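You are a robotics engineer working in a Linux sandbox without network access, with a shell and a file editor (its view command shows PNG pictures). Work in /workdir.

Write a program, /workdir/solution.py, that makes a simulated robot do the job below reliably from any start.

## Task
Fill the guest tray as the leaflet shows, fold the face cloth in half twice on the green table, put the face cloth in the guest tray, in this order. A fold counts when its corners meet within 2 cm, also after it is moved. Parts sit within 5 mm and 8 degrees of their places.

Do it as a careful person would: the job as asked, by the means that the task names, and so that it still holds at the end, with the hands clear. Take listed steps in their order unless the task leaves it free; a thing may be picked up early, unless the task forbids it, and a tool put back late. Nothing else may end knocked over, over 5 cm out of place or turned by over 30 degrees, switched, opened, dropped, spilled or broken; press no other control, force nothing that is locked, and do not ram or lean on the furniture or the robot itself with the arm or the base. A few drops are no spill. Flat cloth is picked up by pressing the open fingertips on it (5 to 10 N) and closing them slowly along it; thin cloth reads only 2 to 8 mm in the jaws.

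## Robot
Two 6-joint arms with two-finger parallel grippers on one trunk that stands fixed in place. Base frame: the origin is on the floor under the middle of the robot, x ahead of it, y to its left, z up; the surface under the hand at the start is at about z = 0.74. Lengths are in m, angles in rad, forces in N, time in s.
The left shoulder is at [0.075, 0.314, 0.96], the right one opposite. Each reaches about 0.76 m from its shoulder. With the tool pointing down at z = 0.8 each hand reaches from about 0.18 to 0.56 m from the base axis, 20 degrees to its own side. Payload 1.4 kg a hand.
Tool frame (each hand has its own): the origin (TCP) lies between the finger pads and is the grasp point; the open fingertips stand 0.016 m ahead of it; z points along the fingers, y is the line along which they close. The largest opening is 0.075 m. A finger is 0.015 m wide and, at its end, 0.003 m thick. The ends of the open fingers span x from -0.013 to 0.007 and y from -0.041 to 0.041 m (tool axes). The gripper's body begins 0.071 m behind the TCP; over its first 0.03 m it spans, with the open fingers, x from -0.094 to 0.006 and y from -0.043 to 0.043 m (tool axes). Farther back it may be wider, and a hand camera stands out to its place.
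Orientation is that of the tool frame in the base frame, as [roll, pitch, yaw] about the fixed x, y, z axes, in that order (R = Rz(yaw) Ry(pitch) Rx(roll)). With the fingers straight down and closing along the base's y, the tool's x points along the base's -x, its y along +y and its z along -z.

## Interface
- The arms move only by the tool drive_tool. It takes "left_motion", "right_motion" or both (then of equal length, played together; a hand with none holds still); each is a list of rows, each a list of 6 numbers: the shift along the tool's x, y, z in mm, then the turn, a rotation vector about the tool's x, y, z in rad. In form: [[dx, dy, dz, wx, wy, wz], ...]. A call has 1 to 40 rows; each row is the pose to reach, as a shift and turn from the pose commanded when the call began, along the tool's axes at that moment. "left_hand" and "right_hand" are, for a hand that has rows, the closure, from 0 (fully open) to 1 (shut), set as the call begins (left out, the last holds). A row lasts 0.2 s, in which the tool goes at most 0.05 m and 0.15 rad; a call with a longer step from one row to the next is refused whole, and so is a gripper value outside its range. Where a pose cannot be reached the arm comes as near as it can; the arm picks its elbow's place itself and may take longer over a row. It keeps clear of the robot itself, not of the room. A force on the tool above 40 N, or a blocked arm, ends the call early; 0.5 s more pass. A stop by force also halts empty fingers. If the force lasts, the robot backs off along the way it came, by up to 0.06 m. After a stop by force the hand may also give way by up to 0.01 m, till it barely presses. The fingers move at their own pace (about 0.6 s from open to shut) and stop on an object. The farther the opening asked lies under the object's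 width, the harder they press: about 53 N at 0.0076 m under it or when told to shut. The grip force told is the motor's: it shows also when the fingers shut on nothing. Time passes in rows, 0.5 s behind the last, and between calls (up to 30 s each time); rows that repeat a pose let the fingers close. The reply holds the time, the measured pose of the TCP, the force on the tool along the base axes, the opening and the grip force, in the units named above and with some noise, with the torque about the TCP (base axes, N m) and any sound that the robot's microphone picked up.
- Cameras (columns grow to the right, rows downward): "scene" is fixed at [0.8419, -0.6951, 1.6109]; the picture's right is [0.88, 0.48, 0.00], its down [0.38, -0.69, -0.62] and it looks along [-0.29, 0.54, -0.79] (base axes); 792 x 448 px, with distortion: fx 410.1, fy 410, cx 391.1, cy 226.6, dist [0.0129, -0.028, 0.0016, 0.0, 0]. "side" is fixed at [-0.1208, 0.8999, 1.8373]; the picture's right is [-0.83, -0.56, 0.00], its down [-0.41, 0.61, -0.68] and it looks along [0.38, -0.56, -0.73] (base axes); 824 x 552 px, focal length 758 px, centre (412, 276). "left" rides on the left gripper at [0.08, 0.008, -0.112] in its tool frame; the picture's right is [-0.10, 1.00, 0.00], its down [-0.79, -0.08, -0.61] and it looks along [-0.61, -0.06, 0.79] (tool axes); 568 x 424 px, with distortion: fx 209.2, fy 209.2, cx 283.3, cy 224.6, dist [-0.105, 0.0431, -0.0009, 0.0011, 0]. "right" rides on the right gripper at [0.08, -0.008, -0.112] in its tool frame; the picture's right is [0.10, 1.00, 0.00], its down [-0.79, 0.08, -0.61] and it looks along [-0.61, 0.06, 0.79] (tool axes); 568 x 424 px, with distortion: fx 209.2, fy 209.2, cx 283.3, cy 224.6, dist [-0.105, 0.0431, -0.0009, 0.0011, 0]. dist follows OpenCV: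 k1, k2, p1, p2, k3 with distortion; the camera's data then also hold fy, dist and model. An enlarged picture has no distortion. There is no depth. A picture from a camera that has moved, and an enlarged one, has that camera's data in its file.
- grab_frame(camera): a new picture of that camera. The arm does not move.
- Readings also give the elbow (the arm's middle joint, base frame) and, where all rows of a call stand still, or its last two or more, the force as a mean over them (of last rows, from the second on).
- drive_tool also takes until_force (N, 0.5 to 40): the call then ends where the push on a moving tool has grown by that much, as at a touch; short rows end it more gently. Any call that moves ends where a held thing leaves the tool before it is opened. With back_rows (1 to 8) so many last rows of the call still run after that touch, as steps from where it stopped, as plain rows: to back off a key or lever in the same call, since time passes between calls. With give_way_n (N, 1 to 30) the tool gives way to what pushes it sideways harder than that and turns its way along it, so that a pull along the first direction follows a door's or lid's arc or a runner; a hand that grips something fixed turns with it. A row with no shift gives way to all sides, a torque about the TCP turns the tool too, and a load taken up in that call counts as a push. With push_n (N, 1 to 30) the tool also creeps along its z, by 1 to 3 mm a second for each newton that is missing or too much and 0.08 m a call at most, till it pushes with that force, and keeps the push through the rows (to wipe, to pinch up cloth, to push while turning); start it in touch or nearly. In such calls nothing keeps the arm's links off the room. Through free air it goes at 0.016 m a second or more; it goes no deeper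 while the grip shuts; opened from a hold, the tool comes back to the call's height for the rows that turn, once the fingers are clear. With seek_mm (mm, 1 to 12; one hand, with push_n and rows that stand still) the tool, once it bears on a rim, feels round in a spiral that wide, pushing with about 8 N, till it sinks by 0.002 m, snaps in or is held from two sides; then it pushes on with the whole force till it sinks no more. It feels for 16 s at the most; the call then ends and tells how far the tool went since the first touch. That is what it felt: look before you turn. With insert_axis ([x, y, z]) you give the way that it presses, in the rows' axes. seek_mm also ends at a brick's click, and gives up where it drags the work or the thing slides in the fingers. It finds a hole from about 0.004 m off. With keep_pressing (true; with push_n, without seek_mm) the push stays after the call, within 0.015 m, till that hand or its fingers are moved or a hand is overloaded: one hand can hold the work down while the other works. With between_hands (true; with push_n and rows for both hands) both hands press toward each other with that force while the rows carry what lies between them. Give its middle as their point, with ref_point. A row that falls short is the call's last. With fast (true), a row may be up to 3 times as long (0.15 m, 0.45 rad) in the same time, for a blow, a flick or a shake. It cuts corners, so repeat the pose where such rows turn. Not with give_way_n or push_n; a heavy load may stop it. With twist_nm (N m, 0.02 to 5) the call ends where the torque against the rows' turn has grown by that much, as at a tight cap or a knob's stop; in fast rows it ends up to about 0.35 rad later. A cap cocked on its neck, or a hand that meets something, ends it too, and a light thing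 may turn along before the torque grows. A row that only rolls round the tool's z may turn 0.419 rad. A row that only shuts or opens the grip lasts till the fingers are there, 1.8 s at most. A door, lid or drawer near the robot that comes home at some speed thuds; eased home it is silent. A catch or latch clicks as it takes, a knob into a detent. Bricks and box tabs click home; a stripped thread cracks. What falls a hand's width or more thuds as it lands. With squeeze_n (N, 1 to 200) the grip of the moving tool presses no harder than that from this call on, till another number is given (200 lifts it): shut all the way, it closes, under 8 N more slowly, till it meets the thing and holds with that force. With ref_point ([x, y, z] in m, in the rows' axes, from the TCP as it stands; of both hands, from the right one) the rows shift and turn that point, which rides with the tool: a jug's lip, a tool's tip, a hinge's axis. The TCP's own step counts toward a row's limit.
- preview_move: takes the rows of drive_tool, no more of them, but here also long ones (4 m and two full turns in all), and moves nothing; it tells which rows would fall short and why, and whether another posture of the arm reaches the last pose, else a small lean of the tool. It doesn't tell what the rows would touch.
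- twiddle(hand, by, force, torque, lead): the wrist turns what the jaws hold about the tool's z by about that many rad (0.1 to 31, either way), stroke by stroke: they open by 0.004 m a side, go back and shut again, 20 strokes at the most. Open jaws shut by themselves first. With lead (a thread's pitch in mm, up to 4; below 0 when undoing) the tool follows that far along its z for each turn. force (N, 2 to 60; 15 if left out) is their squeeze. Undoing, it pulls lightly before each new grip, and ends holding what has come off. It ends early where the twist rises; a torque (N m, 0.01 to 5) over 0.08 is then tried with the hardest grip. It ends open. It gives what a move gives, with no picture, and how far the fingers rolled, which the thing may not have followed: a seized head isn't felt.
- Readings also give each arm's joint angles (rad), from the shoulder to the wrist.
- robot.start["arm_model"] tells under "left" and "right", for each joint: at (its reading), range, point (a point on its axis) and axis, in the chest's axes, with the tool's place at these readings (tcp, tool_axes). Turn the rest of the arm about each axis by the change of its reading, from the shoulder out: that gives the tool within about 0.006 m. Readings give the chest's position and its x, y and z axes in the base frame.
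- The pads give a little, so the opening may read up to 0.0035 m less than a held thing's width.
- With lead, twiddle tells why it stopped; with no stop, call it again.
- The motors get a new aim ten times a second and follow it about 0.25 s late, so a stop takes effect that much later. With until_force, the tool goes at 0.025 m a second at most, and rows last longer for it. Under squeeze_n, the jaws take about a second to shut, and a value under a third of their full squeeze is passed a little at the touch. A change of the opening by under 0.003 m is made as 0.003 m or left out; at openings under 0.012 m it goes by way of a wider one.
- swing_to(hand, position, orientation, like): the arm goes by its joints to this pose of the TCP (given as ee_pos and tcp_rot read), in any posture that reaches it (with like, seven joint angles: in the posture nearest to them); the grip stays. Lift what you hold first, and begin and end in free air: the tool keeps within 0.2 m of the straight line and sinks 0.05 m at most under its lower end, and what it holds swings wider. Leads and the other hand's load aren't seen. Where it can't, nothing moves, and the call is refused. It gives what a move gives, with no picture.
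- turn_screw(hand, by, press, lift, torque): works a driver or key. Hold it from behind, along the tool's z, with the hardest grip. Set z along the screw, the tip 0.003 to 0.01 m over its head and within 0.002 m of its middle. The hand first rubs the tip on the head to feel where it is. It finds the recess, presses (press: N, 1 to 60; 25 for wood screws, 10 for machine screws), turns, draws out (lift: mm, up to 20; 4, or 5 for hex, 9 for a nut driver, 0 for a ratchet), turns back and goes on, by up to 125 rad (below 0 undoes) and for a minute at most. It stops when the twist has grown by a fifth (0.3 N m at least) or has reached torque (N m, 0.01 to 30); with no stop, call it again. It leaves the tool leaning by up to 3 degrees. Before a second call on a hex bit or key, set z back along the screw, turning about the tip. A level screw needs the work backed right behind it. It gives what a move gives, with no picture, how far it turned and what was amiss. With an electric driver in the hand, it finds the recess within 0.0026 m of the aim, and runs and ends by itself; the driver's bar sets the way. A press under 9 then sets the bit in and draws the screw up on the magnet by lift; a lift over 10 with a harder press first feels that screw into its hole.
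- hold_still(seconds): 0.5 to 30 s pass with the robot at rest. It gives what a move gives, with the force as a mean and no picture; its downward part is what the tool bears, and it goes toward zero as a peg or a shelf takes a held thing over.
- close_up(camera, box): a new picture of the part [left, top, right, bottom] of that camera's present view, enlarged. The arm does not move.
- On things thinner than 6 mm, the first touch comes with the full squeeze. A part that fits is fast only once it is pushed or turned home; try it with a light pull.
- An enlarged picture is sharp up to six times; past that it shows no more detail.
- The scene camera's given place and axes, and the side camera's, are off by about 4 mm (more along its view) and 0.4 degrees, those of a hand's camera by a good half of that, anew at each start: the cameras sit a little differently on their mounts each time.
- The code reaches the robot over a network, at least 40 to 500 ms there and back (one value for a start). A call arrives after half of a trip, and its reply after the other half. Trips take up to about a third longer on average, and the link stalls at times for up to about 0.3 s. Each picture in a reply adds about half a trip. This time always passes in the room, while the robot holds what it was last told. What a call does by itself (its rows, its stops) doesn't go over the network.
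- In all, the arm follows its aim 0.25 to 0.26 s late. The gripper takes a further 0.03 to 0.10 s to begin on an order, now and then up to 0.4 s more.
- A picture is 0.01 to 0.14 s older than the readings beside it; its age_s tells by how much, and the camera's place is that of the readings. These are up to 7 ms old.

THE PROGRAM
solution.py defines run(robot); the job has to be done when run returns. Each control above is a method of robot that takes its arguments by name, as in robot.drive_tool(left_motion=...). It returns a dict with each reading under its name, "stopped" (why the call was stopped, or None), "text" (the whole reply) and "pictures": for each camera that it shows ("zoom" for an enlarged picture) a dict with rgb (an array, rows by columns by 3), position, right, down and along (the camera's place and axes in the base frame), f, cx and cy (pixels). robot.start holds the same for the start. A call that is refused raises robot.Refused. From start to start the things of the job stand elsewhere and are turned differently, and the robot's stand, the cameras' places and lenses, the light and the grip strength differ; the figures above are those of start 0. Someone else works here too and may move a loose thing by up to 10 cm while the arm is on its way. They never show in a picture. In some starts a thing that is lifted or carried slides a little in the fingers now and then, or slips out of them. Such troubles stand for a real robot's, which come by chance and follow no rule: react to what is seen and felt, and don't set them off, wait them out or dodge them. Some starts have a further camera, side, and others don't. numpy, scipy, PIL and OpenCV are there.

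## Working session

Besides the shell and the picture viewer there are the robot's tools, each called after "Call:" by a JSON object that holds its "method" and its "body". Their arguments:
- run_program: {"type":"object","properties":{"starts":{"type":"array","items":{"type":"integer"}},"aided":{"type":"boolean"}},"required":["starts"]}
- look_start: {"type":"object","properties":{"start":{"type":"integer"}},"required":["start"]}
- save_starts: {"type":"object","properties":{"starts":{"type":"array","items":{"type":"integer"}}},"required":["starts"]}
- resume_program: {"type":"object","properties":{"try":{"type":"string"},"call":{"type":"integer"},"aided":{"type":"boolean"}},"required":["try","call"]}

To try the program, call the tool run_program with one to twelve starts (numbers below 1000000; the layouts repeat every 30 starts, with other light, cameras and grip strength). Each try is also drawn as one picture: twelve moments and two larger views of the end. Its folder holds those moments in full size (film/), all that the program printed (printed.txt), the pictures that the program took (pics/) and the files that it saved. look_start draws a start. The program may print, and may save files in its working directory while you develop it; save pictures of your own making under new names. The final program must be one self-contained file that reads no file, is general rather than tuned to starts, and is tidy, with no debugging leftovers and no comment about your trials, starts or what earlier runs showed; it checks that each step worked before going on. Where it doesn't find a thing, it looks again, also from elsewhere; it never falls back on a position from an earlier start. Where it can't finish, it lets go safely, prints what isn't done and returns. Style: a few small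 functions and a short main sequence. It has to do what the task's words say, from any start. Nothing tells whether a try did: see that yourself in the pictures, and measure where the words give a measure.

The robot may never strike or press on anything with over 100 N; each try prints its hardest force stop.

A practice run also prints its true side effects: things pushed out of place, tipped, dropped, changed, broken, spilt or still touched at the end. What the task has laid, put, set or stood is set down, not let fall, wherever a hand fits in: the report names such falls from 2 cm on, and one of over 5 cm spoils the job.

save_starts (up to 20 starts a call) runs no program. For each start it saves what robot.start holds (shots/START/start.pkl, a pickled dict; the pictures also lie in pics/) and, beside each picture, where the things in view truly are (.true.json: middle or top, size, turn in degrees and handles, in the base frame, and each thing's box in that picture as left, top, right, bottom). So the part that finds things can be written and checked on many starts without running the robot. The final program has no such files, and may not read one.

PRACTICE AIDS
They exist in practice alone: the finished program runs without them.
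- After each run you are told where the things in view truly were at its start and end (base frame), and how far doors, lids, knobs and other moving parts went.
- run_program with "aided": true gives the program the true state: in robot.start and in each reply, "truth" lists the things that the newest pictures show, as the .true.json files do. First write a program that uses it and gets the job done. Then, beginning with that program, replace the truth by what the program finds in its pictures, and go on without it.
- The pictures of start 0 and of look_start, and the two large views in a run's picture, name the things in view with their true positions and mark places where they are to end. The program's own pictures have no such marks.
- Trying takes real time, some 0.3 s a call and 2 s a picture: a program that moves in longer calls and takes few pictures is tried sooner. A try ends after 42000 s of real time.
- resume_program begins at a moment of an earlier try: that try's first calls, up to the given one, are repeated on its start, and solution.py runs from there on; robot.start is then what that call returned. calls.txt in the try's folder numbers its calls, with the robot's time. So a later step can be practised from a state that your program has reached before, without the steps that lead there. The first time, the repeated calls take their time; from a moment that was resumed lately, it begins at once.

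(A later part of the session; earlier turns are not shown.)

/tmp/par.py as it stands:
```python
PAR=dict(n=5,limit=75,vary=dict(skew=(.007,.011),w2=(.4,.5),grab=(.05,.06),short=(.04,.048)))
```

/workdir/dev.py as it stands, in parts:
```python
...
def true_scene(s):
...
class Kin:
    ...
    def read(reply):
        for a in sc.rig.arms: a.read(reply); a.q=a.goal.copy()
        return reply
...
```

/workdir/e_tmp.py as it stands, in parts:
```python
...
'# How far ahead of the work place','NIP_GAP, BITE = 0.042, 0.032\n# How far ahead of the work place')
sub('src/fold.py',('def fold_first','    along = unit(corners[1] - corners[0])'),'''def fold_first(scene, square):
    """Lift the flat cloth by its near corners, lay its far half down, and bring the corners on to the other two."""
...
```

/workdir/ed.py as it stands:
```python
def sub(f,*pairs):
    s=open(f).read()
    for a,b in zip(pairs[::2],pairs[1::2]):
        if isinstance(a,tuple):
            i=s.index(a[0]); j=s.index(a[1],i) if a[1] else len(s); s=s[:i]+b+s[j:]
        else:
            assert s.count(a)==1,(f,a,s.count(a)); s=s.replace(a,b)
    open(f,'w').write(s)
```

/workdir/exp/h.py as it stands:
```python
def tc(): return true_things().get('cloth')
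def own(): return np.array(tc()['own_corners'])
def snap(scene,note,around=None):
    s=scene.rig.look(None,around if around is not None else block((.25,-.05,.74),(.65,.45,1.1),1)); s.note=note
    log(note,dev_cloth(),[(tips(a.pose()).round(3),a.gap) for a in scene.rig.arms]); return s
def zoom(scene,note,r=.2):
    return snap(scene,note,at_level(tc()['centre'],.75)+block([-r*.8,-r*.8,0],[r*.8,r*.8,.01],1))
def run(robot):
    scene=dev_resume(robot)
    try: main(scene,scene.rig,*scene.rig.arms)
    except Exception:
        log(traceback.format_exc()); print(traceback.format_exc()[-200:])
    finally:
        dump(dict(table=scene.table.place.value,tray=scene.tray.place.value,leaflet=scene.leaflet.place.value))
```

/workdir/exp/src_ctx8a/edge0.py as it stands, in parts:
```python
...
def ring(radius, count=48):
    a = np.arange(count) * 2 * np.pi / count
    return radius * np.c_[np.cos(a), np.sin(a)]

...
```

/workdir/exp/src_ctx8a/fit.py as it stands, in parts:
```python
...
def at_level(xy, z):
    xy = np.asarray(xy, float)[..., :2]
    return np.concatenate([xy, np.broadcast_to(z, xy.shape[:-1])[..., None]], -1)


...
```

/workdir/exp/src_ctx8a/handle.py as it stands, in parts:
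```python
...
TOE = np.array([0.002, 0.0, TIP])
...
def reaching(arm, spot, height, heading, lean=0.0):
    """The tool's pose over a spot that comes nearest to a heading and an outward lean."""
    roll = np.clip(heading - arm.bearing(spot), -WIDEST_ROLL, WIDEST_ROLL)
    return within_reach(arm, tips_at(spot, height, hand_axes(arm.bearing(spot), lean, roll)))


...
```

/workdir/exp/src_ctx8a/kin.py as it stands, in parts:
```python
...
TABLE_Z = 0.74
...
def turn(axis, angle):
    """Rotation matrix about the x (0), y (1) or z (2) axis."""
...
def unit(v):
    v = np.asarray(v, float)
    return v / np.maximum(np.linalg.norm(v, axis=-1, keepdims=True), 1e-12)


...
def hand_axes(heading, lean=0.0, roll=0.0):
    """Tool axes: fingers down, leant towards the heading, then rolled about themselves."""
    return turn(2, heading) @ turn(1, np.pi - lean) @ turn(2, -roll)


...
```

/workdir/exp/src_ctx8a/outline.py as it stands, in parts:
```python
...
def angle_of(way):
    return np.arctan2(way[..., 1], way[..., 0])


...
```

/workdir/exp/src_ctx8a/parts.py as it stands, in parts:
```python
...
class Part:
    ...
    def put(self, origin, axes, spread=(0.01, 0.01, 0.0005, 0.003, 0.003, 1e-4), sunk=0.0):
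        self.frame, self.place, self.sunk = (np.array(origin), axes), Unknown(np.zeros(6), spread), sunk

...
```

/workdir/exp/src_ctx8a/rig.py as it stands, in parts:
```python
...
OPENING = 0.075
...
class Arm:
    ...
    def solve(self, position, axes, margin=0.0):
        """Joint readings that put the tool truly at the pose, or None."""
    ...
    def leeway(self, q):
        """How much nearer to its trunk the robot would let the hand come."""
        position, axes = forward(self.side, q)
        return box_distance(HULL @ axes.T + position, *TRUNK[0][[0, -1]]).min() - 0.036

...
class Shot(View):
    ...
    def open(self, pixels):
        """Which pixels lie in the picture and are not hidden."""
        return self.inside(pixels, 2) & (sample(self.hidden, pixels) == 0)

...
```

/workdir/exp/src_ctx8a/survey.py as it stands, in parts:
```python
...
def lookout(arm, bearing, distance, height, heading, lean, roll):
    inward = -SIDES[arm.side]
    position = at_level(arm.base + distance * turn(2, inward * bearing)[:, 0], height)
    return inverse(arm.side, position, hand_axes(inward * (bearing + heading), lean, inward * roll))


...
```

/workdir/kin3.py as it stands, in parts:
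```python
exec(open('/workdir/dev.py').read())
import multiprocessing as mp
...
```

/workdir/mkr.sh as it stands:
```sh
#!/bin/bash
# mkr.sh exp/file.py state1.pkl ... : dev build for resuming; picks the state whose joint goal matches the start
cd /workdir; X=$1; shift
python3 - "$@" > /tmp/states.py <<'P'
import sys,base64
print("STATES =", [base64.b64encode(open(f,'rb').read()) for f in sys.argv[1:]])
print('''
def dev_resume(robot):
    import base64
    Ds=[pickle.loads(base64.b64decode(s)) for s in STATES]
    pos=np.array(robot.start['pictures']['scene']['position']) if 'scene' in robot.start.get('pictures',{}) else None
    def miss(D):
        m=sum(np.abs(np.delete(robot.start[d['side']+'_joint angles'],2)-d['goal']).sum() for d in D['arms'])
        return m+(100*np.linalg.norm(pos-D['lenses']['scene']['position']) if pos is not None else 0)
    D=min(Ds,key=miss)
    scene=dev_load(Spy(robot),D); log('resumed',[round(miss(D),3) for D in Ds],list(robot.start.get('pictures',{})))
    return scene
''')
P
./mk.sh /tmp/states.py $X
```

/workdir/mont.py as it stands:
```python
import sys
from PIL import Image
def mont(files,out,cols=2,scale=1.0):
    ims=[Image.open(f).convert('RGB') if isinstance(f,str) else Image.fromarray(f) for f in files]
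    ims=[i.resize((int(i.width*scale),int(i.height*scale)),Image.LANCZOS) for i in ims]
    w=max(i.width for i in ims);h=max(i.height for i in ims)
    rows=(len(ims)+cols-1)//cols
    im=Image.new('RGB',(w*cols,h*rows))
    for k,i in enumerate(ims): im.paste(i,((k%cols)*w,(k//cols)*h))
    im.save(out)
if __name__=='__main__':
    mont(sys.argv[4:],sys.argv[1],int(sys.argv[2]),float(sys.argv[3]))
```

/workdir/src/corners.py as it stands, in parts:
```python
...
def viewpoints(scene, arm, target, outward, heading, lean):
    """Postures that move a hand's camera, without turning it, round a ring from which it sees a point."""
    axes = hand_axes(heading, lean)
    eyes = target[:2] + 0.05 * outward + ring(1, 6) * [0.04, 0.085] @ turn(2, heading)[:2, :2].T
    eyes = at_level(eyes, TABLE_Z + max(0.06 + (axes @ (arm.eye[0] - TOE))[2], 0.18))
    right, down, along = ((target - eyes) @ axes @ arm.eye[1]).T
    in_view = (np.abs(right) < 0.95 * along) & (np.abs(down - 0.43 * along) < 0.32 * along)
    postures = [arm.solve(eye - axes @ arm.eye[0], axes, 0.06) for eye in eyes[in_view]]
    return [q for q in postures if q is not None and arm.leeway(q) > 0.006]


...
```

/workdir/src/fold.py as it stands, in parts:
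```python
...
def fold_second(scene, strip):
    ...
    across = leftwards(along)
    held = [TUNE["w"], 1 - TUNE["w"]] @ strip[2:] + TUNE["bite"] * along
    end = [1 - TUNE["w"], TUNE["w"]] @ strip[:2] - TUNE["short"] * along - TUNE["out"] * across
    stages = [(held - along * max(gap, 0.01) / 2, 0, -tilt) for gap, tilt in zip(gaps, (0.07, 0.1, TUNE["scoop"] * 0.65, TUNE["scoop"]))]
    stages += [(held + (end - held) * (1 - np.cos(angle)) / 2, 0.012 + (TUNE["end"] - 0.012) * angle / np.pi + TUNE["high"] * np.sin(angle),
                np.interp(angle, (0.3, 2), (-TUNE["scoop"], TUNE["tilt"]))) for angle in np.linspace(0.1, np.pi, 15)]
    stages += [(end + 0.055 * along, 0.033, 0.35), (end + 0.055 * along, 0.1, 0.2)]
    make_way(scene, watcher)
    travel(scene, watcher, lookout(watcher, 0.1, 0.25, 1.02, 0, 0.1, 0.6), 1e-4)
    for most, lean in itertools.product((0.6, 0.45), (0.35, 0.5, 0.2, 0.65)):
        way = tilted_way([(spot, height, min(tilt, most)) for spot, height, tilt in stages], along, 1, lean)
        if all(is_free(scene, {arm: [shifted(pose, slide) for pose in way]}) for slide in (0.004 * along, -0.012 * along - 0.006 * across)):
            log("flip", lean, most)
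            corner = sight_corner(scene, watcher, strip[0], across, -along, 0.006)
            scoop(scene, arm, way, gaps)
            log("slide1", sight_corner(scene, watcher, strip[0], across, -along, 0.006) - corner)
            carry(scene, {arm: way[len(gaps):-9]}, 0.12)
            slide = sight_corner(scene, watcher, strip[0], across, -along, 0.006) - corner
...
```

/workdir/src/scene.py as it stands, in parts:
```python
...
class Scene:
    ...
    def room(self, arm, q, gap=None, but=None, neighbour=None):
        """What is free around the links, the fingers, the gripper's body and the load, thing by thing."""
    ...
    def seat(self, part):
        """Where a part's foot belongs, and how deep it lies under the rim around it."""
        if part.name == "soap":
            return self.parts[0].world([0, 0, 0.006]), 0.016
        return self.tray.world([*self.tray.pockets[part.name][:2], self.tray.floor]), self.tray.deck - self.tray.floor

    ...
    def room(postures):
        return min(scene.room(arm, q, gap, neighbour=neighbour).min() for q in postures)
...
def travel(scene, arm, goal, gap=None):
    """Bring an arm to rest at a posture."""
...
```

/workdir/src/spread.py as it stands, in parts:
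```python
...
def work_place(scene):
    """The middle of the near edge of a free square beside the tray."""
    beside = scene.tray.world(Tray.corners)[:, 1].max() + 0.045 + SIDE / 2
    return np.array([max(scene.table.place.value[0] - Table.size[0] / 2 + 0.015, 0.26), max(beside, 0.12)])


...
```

```bash
cd /workdir && cat > /tmp/v1.py <<'E'
exec(open('/workdir/dev.py').read())
sc=true_scene(0); sc.heap=None
for p in sc.parts: p.put(sc.seat(p)[0],np.eye(3)); p.stowed=True
w=work_place(sc)+[.025,0]; print(w)
arm=sc.rig.left; target=at_level(w+[0,.148],.755); outward=unit([-1,1]); heading=angle_of(-outward)
print(arm.eye)
for lean in (0,.2,.4):
    axes = hand_axes(heading, lean)
    eyes = target[:2] + 0.05 * outward + ring(1, 6) * [0.04, 0.085] @ turn(2, heading)[:2, :2].T
    eyes = at_level(eyes, TABLE_Z + max(0.06 + (axes @ (arm.eye[0] - TOE))[2], 0.18))
    right, down, along = ((target - eyes) @ axes @ arm.eye[1]).T
    print(lean,right/along,down/along)
    for e in eyes:
        q=arm.solve(e - axes @ arm.eye[0], axes, -1); print(e,q, arm.leeway(q), sc.room(arm,q,OPENING).min())
print(arm.limits.T)
E
python3 /tmp/v1.py
```

```text
[0.3    0.1575]
(array([ 0.0783,  0.0089, -0.1117]), array([[-0.098 , -0.7866, -0.6096],
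       [ 0.9952, -0.0776, -0.0598],
       [-0.0003, -0.6125,  0.7904]]))
0 [ 0.0066 -0.4419 -0.3619  0.0459  0.4581  0.5063] [-0.6867 -0.4804 -0.2452 -0.1829 -0.3229 -0.5845]
[0.2929 0.3126 0.9277] [ 0.2505  0.3886  2.0546  0.7009  1.567  -0.5349] 0.10315882849970268 0.059000022065116675
[0.3308 0.3788 0.9277] [ 0.0399  0.4779  1.9187  0.7481  1.5702 -0.7455] 0.13810386002048292 0.0590000020237027
[0.3026 0.407  0.9277] [-0.0441  0.3886  2.0554  0.7006  1.5715 -0.8295] 0.1119566384669968 0.058999993959281904
[0.2364 0.3691 0.9277] [ 0.0918  0.178   2.3435  0.623   1.5694 -0.6936] 0.05562262157329722 0.05562262157329722
[0.1985 0.3029 0.9277] [ 0.3893  0.1044  2.4299  0.6092  1.5651 -0.3961] 0.03195356465147923 0.009084190068806099
[0.2267 0.2747 0.9277] [ 0.4456  0.2296  2.2758  0.6377  1.5643 -0.3398] 0.048672281986985734 0.03992005511227847
0.2 [-0.0199 -0.5459 -0.4228  0.0306  0.491   0.5781] [-1.0257 -0.7388 -0.4464 -0.3779 -0.5447 -0.8811]
[0.2929 0.3126 0.92  ] [ 0.2287  0.2787  2.1404  0.5526  1.4615 -0.5472] 0.0967113175205277 0.06819935011023759
[0.3308 0.3788 0.92  ] [ 0.0135  0.3821  1.9944  0.6221  1.4305 -0.7618] 0.1327000067277609 0.06819933849214022
[0.3026 0.407  0.92  ] [-0.0752  0.2953  2.1163  0.6     1.4196 -0.8508] 0.10578975218743175 0.06819933467160288
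[0.2364 0.3691 0.92  ] [ 0.0574  0.0632  2.4018  0.5276  1.4364 -0.7178] 0.04635174842702847 0.04635174842702847
[0.1985 0.3029 0.92  ] [ 0.3661 -0.0335  2.501   0.4908  1.4839 -0.4109] 0.019645273291489698 0.007614820728461958
[0.2267 0.2747 0.92  ] [ 0.4283  0.1022  2.3594  0.4917  1.4946 -0.3494] 0.03866304661334439 0.038139909494108414
0.4 [-0.0606 -0.69   -0.5012  0.0112  0.533   0.6784] [-1.5479 -1.1068 -0.7106 -0.6275 -0.8394 -1.3131]
[0.2929 0.3126 0.92  ] [ 0.1971  0.1496  2.2229  0.4294  1.3486 -0.5499] 0.09441357475686454 0.08953243176107029
[0.3308 0.3788 0.92  ] [-0.0238  0.2714  2.0652  0.5208  1.2834 -0.7682] 0.13079264808456675 0.08953243453068582
[0.3026 0.407  0.92  ] [-0.1192  0.1873  2.1694  0.5293  1.2591 -0.8647] 0.10356627499275087 0.08953243834886992
[0.2364 0.3691 0.92  ] [ 0.0076 -0.0721  2.4498  0.4708  1.2919 -0.7368] 0.04282983658351173 0.04282983658351173
[0.1985 0.3029 0.92  ] [ 0.3312 -0.2005  2.5634  0.4132  1.3933 -0.4209] 0.01456180921816283 0.006922915440532826
[0.2267 0.2747 0.92  ] [ 0.4027 -0.051   2.4385  0.3774  1.4183 -0.3529] 0.03480349113533345 0.03480349113533345
[[-2.5531 -1.5059  0.3602 -1.5059  0.0649 -2.0295]
 [ 2.9894  2.0295  3.0243  1.5059  3.0767  2.0295]]
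```

```bash
cd /workdir && sed -i 's/np.abs(down - 0.43 \* along)/np.abs(down + 0.43 * along)/' src/corners.py && python3 kin3.py | cut -c1-170
```

```text
0 6l 6l [0.35, 0.6] 6l [-1, 0.05] -76 4r 5r [ 0.18 -0.    0.09]
1 6l 6r [0.65, 0.6] 6r [-1, 0.05] 10 6r 4r [ 0.18 -0.    0.09]
2 6l 6l [0.35, 0.6] 6l [-1, 0.05] -77 4r 6r [ 0.18 -0.    0.09]
3 6l 6r the cloth is out of reach [left, 22, 23, [8, 0], -0.0056]
4 6l 6r [0.65, 0.6] 6r [-1, 0.05] 91 6r 4r [ 0.18 -0.    0.09]
5 6l 6r the cloth is out of reach [left, 22, 23, [8, 0], -0.0056]
6 6l 6l [0.35, 0.6] 6l [-1, 0.05] -12 6r 4r [ 0.18 -0.    0.09]
7 6l 6l [0.35, 0.6] 6l [-1, 0.05] 20 6r 4r [ 0.18 -0.    0.09]
8 6l 6r [0.5, 0.6] 6r [-1, 0.05] -98 4r 6r [ 0.18 -0.    0.09]
9 6l 6l [0.35, 0.6] 6l [-1, 0.05] -50 6r 6r [ 0.18 -0.    0.09]
10 6l 6r the cloth is out of reach [left, 22, 23, [8, 0], -0.0028]
11 6l 6l [0.35, 0.6] 6l [-1, 0.05] 23 6r 6r [ 0.18 -0.    0.09]
12 6l 6r [0.35, 0.6] 6r [-1, 0.05] 72 6r 6r [ 0.18 -0.    0.09]
13 6l 6r the cloth is out of reach [left, 22, 23, [8, 0], -0.0056]
14 6l 6r [0.65, 0.6] 6r [-1, 0.05] 76 4r 6r [ 0.18 -0.    0.09]
15 6l 6l [0.35, 0.6] 6l [-1, 0.05] -29 6r 4r [ 0.18 -0.    0.09]
16 6l 6r [0.65, 0.6] 6r [-1, 0.05] -8 6r 4r [ 0.18 -0.    0.09]
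17 6l 6r [0.5, 0.6] 6r [-1, 0.05] 0 6r 4r [ 0.18 -0.    0.09]
18 6l 6r [0.65, 0.6] 6r [-1, 0.05] -9 6r 4r [ 0.18 -0.    0.09]
19 6l 6r [0.65, 0.6] 6r [-1, 0.05] 5 6r 4r [ 0.18 -0.    0.09]
20 6l 6l [0.35, 0.6] 6l [-1, 0.28] 5 6r a corner of the cloth cannot be looked at [reach, [[0, 1, 2, 3, 4, 5, 6]]]
21 6l 6r the cloth is out of reach [left, 22, 23, [8, 0], -0.0056]
22 6l 6l [0.35, 0.6] 6l [-1, 0.05] 89 6r 4r [ 0.18 -0.    0.09]
23 6l 6r [0.65, 0.6] 6r [-1, 0.05] 70 6r 6r [ 0.18 -0.    0.09]
24 5l 6l [0.35, 0.6] 6l [-1, 0.05] -64 6r 5r [ 0.18 -0.    0.09]
25 6l 6r the cloth is out of reach [left, 22, 23, [8, 0], -0.0056]
26 6l 6r [0.35, 0.6] 6r [-1, 0.05] -19 6r 6r [ 0.18 -0.    0.09]
27 6l 6r [0.35, 0.6] 6r [-1, 0.05] -75 6r 6r [ 0.18 -0.    0.09]
28 6l 6l [0.35, 0.6] 6l [-1, 0.05] -69 6r 6r [ 0.18 -0.    0.09]
29 6l 6r [0.65, 0.6] 6r [-1, 0.05] 17 6r 4r [ 0.18 -0.    0.09]
```

```bash
cd /workdir && cat src/survey.py src/outline.py src/spread.py
```

```text
# ---------------------------------------------------- survey and calibration

# Inward bearing, distance and height of the TCP; inward heading, lean and inward roll of the tool.
LOOKOUTS = [(0.35, 0.24, 1.02, 0, 0.1, 0), (0.1, 0.33, 0.97, 0, 0, 1.2), (0.0, 0.4, 0.92, 0, 0.1, 0.2),
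            (0.3, 0.3, 0.92, 1.3, 0.35, -1.0), (0.5, 0.26, 0.9, 0, -0.35, 0), (0.9, 0.36, 0.97, 0, 0.05, -1.3),
            (0.9, 0.47, 0.92, -1.0, 0.35, 0.6), (0.5, 0.42, 1.05, 0, 0.55, 0), (0.7, 0.6, 0.89, 0, 0.65, 0)]


def lookout(arm, bearing, distance, height, heading, lean, roll):
    inward = -SIDES[arm.side]
    position = at_level(arm.base + distance * turn(2, inward * bearing)[:, 0], height)
    return inverse(arm.side, position, hand_axes(inward * (bearing + heading), lean, inward * roll))


def parking_posture(rig, arm):
    """A folded posture that keeps out of the scene camera's view of the table."""
    lens = rig.lenses["scene"]
    costs = []
    postures = [np.array([swivel, -0.5, 1.9, 1.2, np.pi / 2, 0]) for swivel in (-0.3, -0.7, -1.1, -1.5)]
    for q in postures:
        shadow = lens.on_level(lens.project(np.concatenate(arm.solids(q))), TABLE_Z)
        costs.append(np.mean(box_distance(shadow[:, :2], (0.17, -0.55), (0.9, 0.55)) < 0) - 0.01 * q[0])
    return postures[np.argmin(costs)]


def calibrate(rig, shots, table, tray, reaches):
    """Fit the arms, the cameras, the table and the tray to all the shots together."""
    free = [table.place, tray.place] + [u for shot in shots for u in shot.unknowns]
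    return refine(shots, [table, tray], free, reaches)


def survey(rig):
    """Find the table, the tray and the leaflet, and calibrate the arms on them."""
    for arm in rig.arms:
        arm.parked = parking_posture(rig, arm)
        arm.parked_bulk = arm.bulk(arm.parked)
    rig.swing({arm: arm.parked for arm in rig.arms})
    wide = rig.look()
    table = find_table(wide)
    tray, close = find_tray(rig, wide)
    shots = [wide, close]
    for arm in rig.arms:
        for place in LOOKOUTS:
            rig.swing({arm: lookout(arm, *place)})
            rig.rest()
            shots.append(rig.look(arm))
        rig.swing({arm: arm.parked})
    for arm in rig.arms:
        own = [shot for shot in shots if shot.arm is arm]
        log("coarse", refine(own, [table, tray], [arm.offsets, arm.stand], (48, 32, 16)))
    log("calibration", calibrate(rig, shots, table, tray, (12, 6, 3, 3)))
    leaflet = rig.screen = find_leaflet([shot for shot in shots if shot.arm and shot.position[2] > 1.07], table)
    for shot in shots:
        shot.hide(leaflet.corners(), 0.005)
    log("calibration", calibrate(rig, shots, table, tray, (3,)))
    return table, tray, leaflet, shots


# ------------------------------------------------------- the cloth's outline

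SIDE, CELL = 0.3, 0.002
CLOTH_LOOKOUTS = {"left": (0.25, 0.26, 0.98, 0, -0.1, 0), "right": (0.9, 0.32, 1.0, 0, 0.05, 0)}


def is_purple(c):
    blueness = c[..., 1] + 0.5 * np.minimum(c[..., 0], 0.3) - 0.1 * np.clip(c[..., 2], -1.5, 0.5)
    return ramp(blueness, 0.3, 0.54) * band(c[..., 0], 0.03, 0.1, 0.5, 0.65)


def cloth_outline(scene, shots, height):
    """The outline, anticlockwise, of what looks like cloth at this height in every shot that sees it."""
    spans = [np.arange(-size / 2 - 0.04, size / 2 + 0.04, CELL) for size in scene.table.size]
    cells = scene.table.world(at_level(np.stack(np.meshgrid(*spans), -1), height))
    votes = np.full(cells.shape[:2], 2.0, np.float32)
    for shot in shots:
        if shot.position[0] > scene.leaflet.place.value[0]:
            shot.hide(scene.leaflet.corners(), 0.008)
        pixels = shot.project(cells)
        votes = np.where(shot.open(pixels), np.minimum(votes, sample(shot.painted(is_purple), pixels)), votes)
    mask = cv2.GaussianBlur(votes % 2, (0, 0), 1.0) > 0.5
    loops = cv2.findContours(mask.astype(np.uint8), cv2.RETR_EXTERNAL, cv2.CHAIN_APPROX_NONE)[0]
    if max(map(cv2.contourArea, loops), default=0) < 0.06 * (SIDE / CELL) ** 2:
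        raise Trouble("the cloth is not found")
    loop = max(loops, key=cv2.contourArea)[::-1, 0]
    return along_loop(cells[loop[:, 1], loop[:, 0], :2], CELL)[0]


def see_cloth(scene, height=0.003):
    """The cloth's outline from the scene camera and from both hands."""
    rig = scene.rig
    make_way(scene)
    shots = [scene.overview()]
    rig.swing({arm: lookout(arm, *CLOTH_LOOKOUTS[arm.side]) for arm in rig.arms}, gaps={arm: 0.0 for arm in rig.arms})
    rig.rest()
    shots += [rig.look(arm) for arm in rig.arms]
    rig.swing({arm: arm.parked for arm in rig.arms})
    scene.find_tray_again(shots)
    scene.heap, scene.outline = None, cloth_outline(scene, shots, height)
    dev_outline(scene.outline, "seen")
    return scene.outline


def confirm_outline(scene, arm):
    """Make sure that a hand's camera finds cloth all along the inside of the last outline."""
    shot = scene.rig.look(arm)
    inside = scene.outline + 0.012 * leftwards(unit(np.roll(scene.outline, -5, 0) - np.roll(scene.outline, 5, 0)))
    pixels = shot.project(at_level(inside, TABLE_Z + 0.004))
    if np.mean(is_table(shot.colours(pixels)) * shot.open(pixels)) > 0.15:
        raise Trouble("the cloth is not where it was")


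def share_open(outline):
    return cv2.contourArea(outline.astype(np.float32)) / SIDE ** 2


def leftwards(way):
    return np.asarray(way)[..., 1::-1] * [-1, 1]


def angle_of(way):
    return np.arctan2(way[..., 1], way[..., 0])


def nearest(outline, point):
    return outline[np.linalg.norm(outline - point, axis=1).argmin()]


def quadrangle(outline):
    """Where the four straight sides of an outline meet, anticlockwise from the near right."""
    corners = cv2.boxPoints(cv2.minAreaRect(outline.astype(np.float32))).astype(float)
    normals = unit(leftwards(np.roll(corners, -1, 0) - corners))
    offsets = np.sum(normals * corners, 1)
    for width in (0.012, 0.006, 0.004):
        misses = outline @ normals.T - offsets
        for i in range(4):
            weights = (np.abs(misses).argmin(1) == i) / (1 + (misses[:, i] / width) ** 2) ** 2 + 1e-9
            normal = np.linalg.eigh(np.cov(outline.T, aweights=weights))[1][:, 0]
            if abs(normal @ normals[i]) > 0.9:
                normals[i] = normal * np.sign(normal @ normals[i])
            offsets[i] = np.average(outline @ normals[i], weights=weights)
    corners = np.array([np.linalg.solve(normals[[i - 1, i]], offsets[[i - 1, i]]) for i in range(4)])
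    return np.roll(corners, -corners.sum(1).argmin(), 0)


def side_lengths(corners):
    return np.linalg.norm(np.roll(corners, -1, 0) - corners, axis=1)


def shortfalls(outline, corners):
    """How far the outline stays from each corner."""
    return np.array([np.linalg.norm(nearest(outline, corner) - corner) for corner in corners])


def straight_edges(outline):
    """The ends of the outline's long straight stretches, and how much each end looks like a corner of the cloth."""
    def bend(reach):
        ahead, behind = (np.roll(outline, int(k * reach / CELL), 0) - outline for k in (-1, 1))
        return wrap(angle_of(ahead) - angle_of(-behind))
    wide, sharp = bend(0.05), bend(0.016)
    likeness = band(wide, 1.0, 1.4, 1.8, 2.3) * ramp(sharp, 0.7, 1.2)
    ends = np.flatnonzero((sharp + wide == ndimage.maximum_filter1d(sharp + wide, 25, mode="wrap")) & (sharp + wide > 0.7))
    ends = np.r_[ends, np.flatnonzero((wide == ndimage.minimum_filter1d(wide, 25, mode="wrap")) & (wide < -0.5))]
    for i, j in itertools.permutations(ends, 2):
        stretch = np.roll(outline, -i, 0)[:(j - i) % len(outline) + 1]
        length = np.linalg.norm(stretch[-1] - stretch[0])
        bulge = np.abs((stretch - stretch[0]) @ leftwards(unit(stretch[-1] - stretch[0]))).max()
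        if 0.22 < length < 0.37 and bulge < 0.008 + 0.04 * length:
            yield outline[[i, j]], likeness[[i, j]]


def sight_corner(scene, arm, guess, along, inward, height):
    """Where a hand's camera sees a corner of the cloth whose edges run the given ways."""
    shot = scene.rig.look(arm, at_level(guess + ring(0.08, 8), TABLE_Z))
    steps = np.stack(np.meshgrid(*[np.arange(-80, 81) / 1000] * 2), -1)
    grid = guess + steps @ [along, inward]
    pixels = shot.project(at_level(grid, TABLE_Z + height))
    votes = (2 * sample(shot.painted(is_purple), pixels) - 1) * shot.open(pixels)
    depth = steps[50:-50, 50:-50].min(-1)
    pattern = np.sign(depth) * (np.abs(depth) < 0.0075)
    scores = cv2.filter2D(votes, -1, pattern / np.abs(pattern).sum(), borderType=cv2.BORDER_CONSTANT)
    corner = grid.reshape(-1, 2)[scores.argmax()]
    log("corner", guess, corner, scores.max(), dev_cloth())
    dev_note("corner")
    if scores.max() < 0.5:
        raise Trouble("a corner of the cloth is not seen")
    return corner


# ------------------------------------------------------- spreading the cloth

NIP_GAP, BITE = 0.042, 0.032
# How far ahead of the work place and how high the hands go while they lay a hanging cloth down.
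LAY_OUTWARDS = np.array([(-0.02, 0.33), (0.01, 0.265), (0.09, 0.19), (0.18, 0.11), (0.23, 0.065), (0.275, 0.025), (0.3, 0.009)])
LAY_INWARDS = np.array([(0.36, 0.33), (0.33, 0.265), (0.25, 0.19), (0.16, 0.11), (0.11, 0.065), (0.065, 0.025), (0.03, 0.009)])


def work_place(scene):
    """The middle of the near edge of a free square beside the tray."""
    beside = scene.tray.world(Tray.corners)[:, 1].max() + 0.045 + SIDE / 2
    return np.array([max(scene.table.place.value[0] - Table.size[0] / 2 + 0.015, 0.26), max(beside, 0.12)])


def corner_nips(scene, arm, corner, along, inward):
    """The rating, the tool's pose, the closing shift and the point that is held, for each way to pinch a corner."""
    diagonal = unit(along + inward)
    for across, merit in ((diagonal, 0.5), (along, 0), (inward, 0)):
        held = corner + BITE * unit(across + diagonal)
        for rating, pose in footings(scene, arm, held - across * NIP_GAP / 2, across, NIP_GAP):
            yield rating + merit, pose, across * 0.4 * NIP_GAP, held


def laying_ways(scene, nips, span, course, lean):
    """The poses that take two pinched points up, square them to the robot and lay the cloth down behind them."""
    left, right = (nips[arm][3] for arm in scene.rig.arms)
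    swerve = wrap(np.pi / 2 - angle_of(left - right))
    stages = [(1, work_place(scene) + [ahead, 0], height) for ahead, height in course]
    stages = [(share, stages[0][1], height) for share, height in ((0, 0.1), (0.25, 0.22), (0.5, 0.29), (0.75, 0.33))] + stages
    ways = {}
    for arm, (_, pose, shift, _) in nips.items():
        ways[arm] = [lifted(shifted(pose, shift), 0.03)]
        for share, goal, height in stages:
            half = SIDES[arm.side] * (share * span * unit(left - right) + (1 - share) * (left - right)) / 2
            spot = share * goal + (1 - share) * (left + right) / 2 + turn(2, share * swerve)[:2, :2] @ half
            ways[arm].append(reaching(arm, spot, height, heading_of(arm, pose) + share * swerve, lean))
    return ways


def plan_laying(scene, ends, courses, whole=False):
    """The poses and shifts that pinch the ends of an edge and the ways on along the course for a near or a far edge, or None."""
    along = unit(ends[1] - ends[0])
    options = []
    for arms in (scene.rig.arms, scene.rig.arms[::-1]):
        swerve = wrap(-SIDES[arms[0].side] * np.pi / 2 - angle_of(along))
        choices = [list(corner_nips(scene, arm, end, sign * along, leftwards(along)))
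                   for arm, end, sign in zip(arms, ends, (1, -1))] if abs(swerve) < 2.1 else [[]]
        for pair in itertools.product(*choices):
            twists = [abs(heading_of(arm, n[1]) + swerve - arm.bearing(work_place(scene) + [0.15, 0])) for arm, n in zip(arms, pair)]
            rating = pair[0][0] + pair[1][0] - np.sum(ramp(np.array(twists), 1.4, 3)) * 2
            options.append((rating, dict(zip(arms, pair)), courses[arms[0] is scene.rig.right]))
    options = (option for option in sorted(options, key=first, reverse=True)
               if is_free(scene, {arm: [n[1], lifted(n[1], HOVER)] for arm, n in option[1].items()}))
    for _, nips, course in itertools.islice(options, 25):
        span = np.linalg.norm(np.subtract(*[n[3] for n in nips.values()]))
        span += SIDE - 0.004 - np.linalg.norm(ends[1] - ends[0]) if whole else -TUNE["slack"]
        for lean in (0, 0.4, 0.8):
            with contextlib.suppress(Trouble):
                ways = laying_ways(scene, nips, span, course, lean)
                if is_free(scene, ways):
                    log("laying", ends, course[0], "span", span, lean, [(arm.side, n[0], n[2]) for arm, n in nips.items()])
                    return {arm: n[1] for arm, n in nips.items()}, {arm: n[2] for arm, n in nips.items()}, ways
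    return None


def lay_by_edge(scene, outline, known, last, turn_over):
    """Lift the cloth by a long straight stretch, best an edge of its own, and lay it down; gives where it was let go."""
    rated = []
    for ends, likeness in straight_edges(outline):
        length = np.linalg.norm(ends[1] - ends[0])
        likeness = np.maximum(likeness, [0.7 * any(np.linalg.norm(end - corner) < 0.05 for corner in known) for end in ends])
        again = len(last) == 2 and shortfalls(ends, last).max() < 0.07
        whole = abs(length - SIDE + 0.012) < 0.025 and likeness.min() > 0.3
        rated.append((likeness.sum() + whole - 5 * abs(length - SIDE) - 3 * again, ends, whole))
    log("edges", [(r, e) for r, e, _ in sorted(rated, key=first, reverse=True)[:3]])
    for rating, ends, whole in sorted(rated, key=first, reverse=True)[:3]:
        plan = rating > 0 and plan_laying(scene, ends, (LAY_INWARDS, LAY_OUTWARDS)[::-1 if turn_over else 1], whole)
        if plan:
            dev_mark(ends)
            poses, shifts, ways = plan
            hover(scene, poses, NIP_GAP)
            nip(scene, poses, shifts)
            carry(scene, ways)
            release(scene, scene.rig.arms)
            return [tips(way[-1])[:2] for way in ways.values()]
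    return None


def lay_by_tip(scene, outline, middle):
    """Hang the cloth from an outlying point and lay it down with its lowest corner trailing; gives where it was let go."""
    arm = scene.rig.left
    end = np.minimum(work_place(scene) + [0.14, 0.26], [1, scene.table.place.value[1] + Table.size[1] / 2 - 0.07])
    start = end - [0, 0.42]
    for tip, _ in peaks(outline, np.linalg.norm(outline - middle, axis=1), 8, 0.05):
        inward = unit(outline.mean(0) - tip)
        sides = unit(inward - leftwards(inward)), unit(inward + leftwards(inward))
        for _, pose, shift, held in sorted(corner_nips(scene, arm, tip, *sides), key=first, reverse=True)[:6]:
            stages = [(held, 0.1), ((held + start) / 2, 0.33), (start, 0.43)]
            stages += [(start + share * (end - start), height) for share, height in ((0.2, 0.34), (0.55, 0.18), (0.9, 0.03), (1, 0.012))]
            roll = heading_of(arm, pose) - arm.bearing(held)
            try:
                way = [reaching(arm, spot, height, arm.bearing(spot) + roll) for spot, height in stages]
            except Trouble:
                continue
            if is_free(scene, {arm: [lifted(pose, 0.03), *way]}):
                dev_mark([tip])
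                hover(scene, {arm: pose}, NIP_GAP)
                nip(scene, {arm: pose}, {arm: shift})
                carry(scene, {arm: way}, 0.18)
                release(scene, [arm])
                return [end]
    raise Trouble("the cloth is out of reach")


def spread(scene):
    """Lay the cloth out flat; gives its corners."""
    last, known, best, idle, smoothed = [], [], 0, 0, 0
    for _ in range(16):
        outline = see_cloth(scene)
        square, share = quadrangle(outline), share_open(outline)
        short = shortfalls(outline, square)
        squarish = np.abs(side_lengths(square) - SIDE).max() < 0.025 and share > 0.85
        log("open", share, side_lengths(square), short)
        if squarish and short.max() < 0.011:
            return square
        try:
            if squarish and short.max() < 0.05 and smoothed < 3:
                smoothed += 1
                corner = square[short.argmax()]
                way = unit(corner - nearest(outline, corner))
                dev_mark([corner - way * (2 * short.max() + 0.015), corner])
                smooth_out(scene, corner - way * (2 * short.max() + 0.015), way)
                continue
            best, idle = (share, 0) if share > best + 0.04 else (best, idle + 1)
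            if len(last) == 1:
                known = known + [outline[np.linalg.norm(outline - last[0], axis=1).argmax()]]
            laid = last and idle < 3 and lay_by_edge(scene, outline, known, last, smoothed > 1)
            if not laid:
                laid, best = lay_by_tip(scene, outline, np.mean(last or outline, 0)), 0
            last, known, smoothed = laid, laid if last else [], 0
        except Trouble as trouble:
            log("TROUBLE", trouble)
            let_go(scene)
            last, known = [], []
    raise Trouble("the cloth does not come to lie flat")
```

```bash
cd /workdir && python3 - <<'E'
from ed import sub
sub('src/fold.py',"    travel(scene, watcher, lookout(watcher, 0.1, 0.25, 1.02, 0, 0.1, 0.6), 1e-4)\n","    travel(scene, watcher, watcher.solve(*reaching(watcher, strip[0] + [0.04, -0.27], 0.24, 1.0)), 1e-4)\n")
E
python3 kin3.py | cut -c1-100
```

```text
0 6l 6l [0.65, 0.6] 6l [-1, 0.05] -76 4r 5r [ 0.18 -0.    0.09]
1 6l 6r [0.65, 0.6] 6r [-1, 0.05] 10 6r 4r [ 0.18 -0.    0.09]
2 6l 6l [0.2, 0.6] 6l [-1, 0.05] -77 4r 6r [ 0.18 -0.    0.09]
3 6l 6r [0.65, 0.6] 6r [-1, 0.05] -4 6r 4r [ 0.18 -0.    0.09]
4 6l 6r [0.65, 0.6] 6r [-1, 0.05] 91 6r 4r [ 0.18 -0.    0.09]
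5 6l 6r [0.65, 0.6] 6r [-1, 0.05] -64 4r 5r [ 0.18 -0.    0.09]
6 6l 6l [0.2, 0.6] 6l [-1, 0.05] -12 6r 4r [ 0.18 -0.    0.09]
7 6l 6l [0.65, 0.6] 6l [-1, 0.05] 20 6r 4r [ 0.18 -0.    0.09]
8 6l 6r the cloth is out of reach [left, 22, 23, [8, 0], -0.0015]
9 6l 6l [0.65, 0.6] 6l [-1, 0.05] -50 6r 6r [ 0.18 -0.    0.09]
10 6l 6r [0.65, 0.6] 6r [-1, 0.05] 77 6r 4r [ 0.18 -0.    0.09]
11 6l 6l [0.35, 0.6] 6l [-1, 0.05] 23 6r 6r [ 0.18 -0.    0.09]
12 6l 6r [0.65, 0.6] 6r [-1, 0.05] 72 6r 6r [ 0.18 -0.    0.09]
13 6l 6r [0.65, 0.6] 6r [-1, 0.05] 10 6r 5r [ 0.18 -0.    0.09]
14 6l 6r [0.65, 0.6] 6r [-1, 0.05] 76 4r 6r [ 0.18 -0.    0.09]
15 6l 6l [0.2, 0.6] 6l [-1, 0.05] -29 6r 4r [ 0.18 -0.    0.09]
16 6l 6r [0.65, 0.6] 6r [-1, 0.05] -8 6r 4r [ 0.18 -0.    0.09]
17 6l 6r the cloth is out of reach [left, 22, 23, [8, 0], -0.0015]
18 6l 6r [0.65, 0.6] 6r [-1, 0.05] -9 6r 4r [ 0.18 -0.    0.09]
19 6l 6r [0.65, 0.6] 6r [-1, 0.05] 5 6r 4r [ 0.18 -0.    0.09]
20 6l 6l [0.35, 0.6] 6l [-1, 0.28] 5 6r a corner of the cloth cannot be looked at [reach, [[0, 1, 2,
21 6l 6r [0.65, 0.6] 6r [-1, 0.05] 20 6r 4r [ 0.18 -0.    0.09]
22 6l 6l [0.65, 0.6] 6l [-1, 0.05] 89 6r 4r [ 0.18 -0.    0.09]
23 6l 6r [0.65, 0.6] 6r [-1, 0.05] 70 6r 6r [ 0.18 -0.    0.09]
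24 5l 6l [0.65, 0.6] 6l [-1, 0.05] -64 6r 5r [ 0.18 -0.    0.09]
25 6l 6r [0.65, 0.6] 6r [-1, 0.05] -41 6r 6r [ 0.18 -0.    0.09]
26 6l 6r [0.65, 0.6] 6r [-1, 0.05] -19 6r 6r [ 0.18 -0.    0.09]
27 6l 6r [0.65, 0.6] 6r [-1, 0.05] -75 6r 6r [ 0.18 -0.    0.09]
28 6l 6l [0.2, 0.6] 6l [-1, 0.05] -69 6r 6r [ 0.18 -0.    0.09]
29 6l 6r [0.65, 0.6] 6r [-1, 0.05] 17 6r 4r [ 0.18 -0.    0.09]
```

```bash
cd /workdir && sed -i 's/strip\[0\] + \[0.04, -0.27\], 0.24, 1.0/strip[0] + [0.04, -0.34], 0.24, 1.0/' src/fold.py && python3 kin3.py | cut -c1-24 | paste - - - - -
```

```text
0 6l 6l [0.35, 0.6] 6l [	1 6l 6r [0.35, 0.6] 6r [	2 6l 6l [0.35, 0.6] 6l [	3 6l 6r [0.35, 0.6] 6r [	4 6l 6r [0.35, 0.6] 6r [
5 6l 6r [0.35, 0.6] 6r [	6 6l 6l [0.35, 0.6] 6l [	7 6l 6l [0.35, 0.6] 6l [	8 6l 6r [0.5, 0.6] 6r [-	9 6l 6l [0.35, 0.6] 6l [
10 6l 6r [0.35, 0.6] 6r 	11 6l 6l [0.35, 0.6] 6l 	12 6l 6r [0.35, 0.6] 6r 	13 6l 6r [0.35, 0.6] 6r 	14 6l 6r [0.35, 0.6] 6r 
15 6l 6l [0.35, 0.6] 6l 	16 6l 6r [0.35, 0.6] 6r 	17 6l 6r [0.5, 0.6] 6r [	18 6l 6r [0.35, 0.6] 6r 	19 6l 6r [0.35, 0.6] 6r 
20 6l 6l [0.35, 0.6] 6l 	21 6l 6r [0.35, 0.6] 6r 	22 6l 6l [0.35, 0.6] 6l 	23 6l 6r [0.35, 0.6] 6r 	24 5l 6l [0.35, 0.6] 6l 
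25 6l 6r [0.35, 0.6] 6r 	26 6l 6r [0.35, 0.6] 6r 	27 6l 6r [0.35, 0.6] 6r 	28 6l 6l [0.35, 0.6] 6l 	29 6l 6r [0.35, 0.6] 6r 
```

```bash
cd /workdir && cat par.sh lg.sh && ./par.sh d8 runs/050_start7/packet2.pkl "a=1" && ls -la solution.py
```

```text
#!/bin/bash
# par.sh cN state "dict(...)"
cd /workdir; echo "PAR=dict($3)" > /tmp/par.py; ./mkr.sh "/tmp/par.py exp/h.py exp/cyc.py exp/$1.py" $2 >/dev/null
#!/bin/bash
# lg.sh run from to [width]
awk -v a=$2 -v b=$3 '{c=substr($1,3)+0} /^\[c/{on=(c>=a&&c<=b)} on' /workdir/runs/$1/log.txt | grep -vE "\] (miss|nudge|peer|tray|SAVED) " | cut -c1-${4:-200}
-rw-r--r-- 1 agent agent 125076 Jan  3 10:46 solution.py
```

Call:
{"method": "resume_program", "body": {"try": "050_start7", "call": 615, "aided": true}}

```text
start 7: the program ran to its end; ended at 1879 s after 346 calls; force stops 0; side effects: none; picture: runs/060_start7/film.png
truly, at the start (base frame, m): guest tray middle [0.494, -0.202, 0.753], turned -70.0 degrees; round soap dish middle [0.515, 0.358, 0.751], turned 13.0 degrees; round honey soap middle [0.33, 0.288, 0.754], turned -59.0 degrees; hand salve pot middle [0.596, 0.236, 0.761], turned 71.0 degrees; votive candle middle [0.444, 0.223, 0.765], turned 167.0 degrees; lip balm tube middle [0.38, 0.367, 0.773], turned -87.0 degrees; face cloth middle [0.545, 0.084, 0.763], its own corners [[0.569, 0.08, 0.743], [0.575, -0.022, 0.749], [0.522, 0.102, 0.8], [0.602, 0.194, 0.743]], 23% lying open; green table top [0.61, 0.05, 0.74], turned -90.0 degrees; guest tray top [0.445, -0.22, 0.746], turned -70.0 degrees
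truly, at the end (base frame, m): guest tray middle [0.494, -0.202, 0.753], turned -70.0 degrees; round soap dish middle [0.569, -0.111, 0.757], turned -57.0 degrees; round honey soap middle [0.569, -0.113, 0.766], turned -127.0 degrees; hand salve pot middle [0.618, -0.178, 0.767], turned -48.0 degrees; votive candle middle [0.596, -0.243, 0.771], turned -35.0 degrees; lip balm tube middle [0.562, -0.187, 0.779], turned 64.0 degrees; face cloth middle [0.451, -0.22, 0.761], its own corners [[0.404, -0.296, 0.766], [0.409, -0.306, 0.755], [0.428, -0.312, 0.754], [0.431, -0.313, 0.749]], 25% lying open; green table top [0.61, 0.05, 0.74], turned -90.0 degrees; guest tray top [0.445, -0.22, 0.746], turned -70.0 degrees; soap mould leaflet middle [0.69, -0.211, 0.533], turned 0.0 degrees; guest tray leaflet middle [0.811, 0.074, 0.873], turned -94.0 degrees
```

```bash
cd /workdir; grep -E "\] (C[0-4]|FOLD|LAID|slide|TROUBLE|TAKEN|FLAT|STOPPED|Trace)" runs/060_start7/log.txt | cut -c1-230; cat src/devhead.py | sed -n 1,95p | grep -n "def " 
```

```text
[c639 t1295 p8] C2 6 right [[296.4, -23.3, 752.6]]
[c661 t1332 p15] LAID [[[412, -301, 9], [435, -308, 9], [415, -309, 17], [432, -304, 26]], 0.26] []
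[c685 t1362 p24] C3 6 right [[430.1, -313.1, 753.2], [427.6, -307.9, 768.6], [410.4, -313.3, 759.1]]
[c697 t1381 p28] C4 4 right [[542.1, -245.7, 788.8], [546.1, -252.3, 756.6]]
[c716 t1427 p32] TAKEN [[[475, 111, 3], [481, 98, 3], [446, 72, 3], [451, 76, 19]], 0.21] [[[0.6, 0.3], foot, 6, tilt, 0], [[-0.4, 0.5], foot, 6, tilt, 0], [[1.4, -0.8], foot, 6, tilt, 0]]
[c796 t1609 p50] FLAT [[[569, 329, 5], [280, 305, 11], [298, 19, 12], [592, 33, 9]], 1.0]
[c815 t1655 p55] FOLD1 [[[310, 293, 3], [307, 278, 19], [348, 1, 30], [353, 28, 3]], 0.5] []
[c839 t1685 p64] C1 6 left [[307.7, 292.3, 742.8], [303.7, 278.1, 756.7]]
[c857 t1712 p70] C0 6 left [[344.1, -1.8, 770.2], [344.9, 1.0, 772.4]]
[c869 t1737 p73] slide1 [-0.0002, 0.004]
[c871 t1741 p74] slide2 [-0.0002, 0.004]
[c878 t1756 p76] FOLD2 [[[319, 19, 29], [320, 10, 16], [338, 3, 25], [352, 28, 3]], 0.26] []
[c902 t1787 p85] C2 6 left [[315.6, 8.2, 758.0], [334.5, 1.9, 767.7], [314.8, 18.4, 771.8], [315.4, 17.1, 767.6], [334.3, 0.4, 764.7]]
[c925 t1830 p92] LAID [[[404, -296, 26], [409, -306, 15], [428, -312, 14], [431, -313, 9]], 0.25] []
[c949 t1861 p101] C3 6 right [[399.5, -298.5, 767.2], [404.4, -310.4, 757.8], [423.7, -316.1, 756.8], [419.9, -310.9, 755.6]]
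[c961 t1879 p105] C4 4 right [[548.7, -255.8, 751.0], [539.3, -253.4, 771.2], [539.1, -261.8, 762.8]]
3:def fmt(a):
7:def log(*a):
11:def keep(shot):
14:def packed(s):
18:def dev_mem():
22:    def __init__(s, robot):
24:    def __getattr__(s, name):
25:        def call(**k):
33:def true_things():
39:def dump(extra=None):
44:def dev_pose(t):
46:def dev_true(part):
49:def dev_offset(scene, part):
55:def dev_save(scene, name='state.pkl'):
62:def dev_load(robot, D):
77:def dev_cloth():
80:def dev_outline(outline, note):
83:def dev_mark(points):
85:def dev_note(note, more=None):
87:def dev_why(*a):
90:def dev_zoom(scene, note, r=0.11):
```

```bash
cd /workdir && ./lg.sh 060_start7 796 822 260; cat vw.py; python3 vw.py 060_start7 3 520 corner FOLD1
```

```text
[c796 t1609 p50] seen [[[569, 329, 5], [280, 305, 11], [298, 19, 12], [592, 33, 9]], 1.0]
[c796 t1609 p50] open 0.9573 [0.2964, 0.2932, 0.2949, 0.2905] [0.0065, 0.0043, 0.004, 0.0058]
[c796 t1609 p50] FLAT [[[569, 329, 5], [280, 305, 11], [298, 19, 12], [592, 33, 9]], 1.0]
[c796 t1609 p50] laying [[0.2764, 0.3061], [0.2959, 0.0163]] [-0.04, 0.32] span 0.2452 0 [[left, 0.2481, [0.0127, -0.0111]], [right, 0.224, [0.0111, 0.0127]]]
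[c799 t1620 p51] corner [0.2764, 0.3061] [0.2752, 0.308] 0.9249 [[[569, 329, 5], [280, 305, 11], [298, 19, 12], [592, 33, 9]], 1.0]
[c800 t1620 p52] corner [0.2959, 0.0163] [0.293, 0.0151] 0.9512 [[[569, 329, 5], [280, 305, 11], [298, 19, 12], [592, 33, 9]], 1.0]
[c803 t1625 p52] pressed [[[283.8703, 300.221, 0.6403], [-4.2961, -0.8345, 1.5363], [0.4, 1.4, 12.1]], [[301.1111, 23.7432, 2.8759], [-0.9634, -2.9753, 1.5836], [0.2, -0.9, 8.5]]]
[c804 t1627 p52] shut [[3.2, [-5.2347, 0.2187, 1.8126]], [2.3, [-0.3463, 0.2, 1.3119]]]
[c807 t1636 p53] corner [0.2936, 0.2978] [0.3056, 0.2948] 0.9912 [[[310, 294, 3], [342, 271, 66], [337, 30, 68], [359, 28, 3]], 0.49]
[c808 t1636 p54] corner [0.2936, -0.0022] [0.3386, 0.0008] 0.7267 [[[310, 294, 3], [342, 271, 66], [337, 30, 68], [359, 28, 3]], 0.49]
[c808 t1636 p54] lower left [0.3056, 0.2948]
[c808 t1636 p54] goal left [0.2756, 0.3075] [0.2913, 0.2894] [0.3027, 0.2844] [0.3193, 0.2671, 0.74]
[c808 t1636 p54] lower right [0.3386, 0.0008]
[c808 t1636 p54] goal right [0.2939, 0.0155] [0.3118, 0.0366] [0.3407, -0.0091] [0.3576, 0.0129, 0.74]
[c810 t1640 p54] set down [[-2.0987, 0.3251, 11.4248], [1.7562, -0.6127, 12.8996]]
[c815 t1655 p55] FOLD1 [[[310, 293, 3], [307, 278, 19], [348, 1, 30], [353, 28, 3]], 0.5] []
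[c821 t1663 p58] seen [[[310, 293, 3], [307, 278, 19], [348, 1, 30], [353, 28, 3]], 0.5]
[c821 t1663 p58] folded [[0.321, 0.0062], [0.468, 0.0071], [0.4494, 0.2968], [0.3039, 0.2894]] [0.147, 0.2902, 0.1457, 0.2837] [0.0203, 0.0048, 0.0052, 0.0061]
exec(open('/workdir/dev.py').read())
run,cols,W=sys.argv[1],int(sys.argv[2]),int(sys.argv[3]); S,X=load('runs/'+run)
keys=sys.argv[4:]; ims=[]
for i,s in enumerate(S):
    if not keys or str(i) in keys or s.note in keys:
        im=cv2.resize(s.rgb,(W,int(W*.62)),interpolation=cv2.INTER_AREA); cv2.putText(im,f'{i} {s.note}',(4,14),0,.45,(255,255,255)); ims.append(im)
sheet(ims,cols=cols)
```

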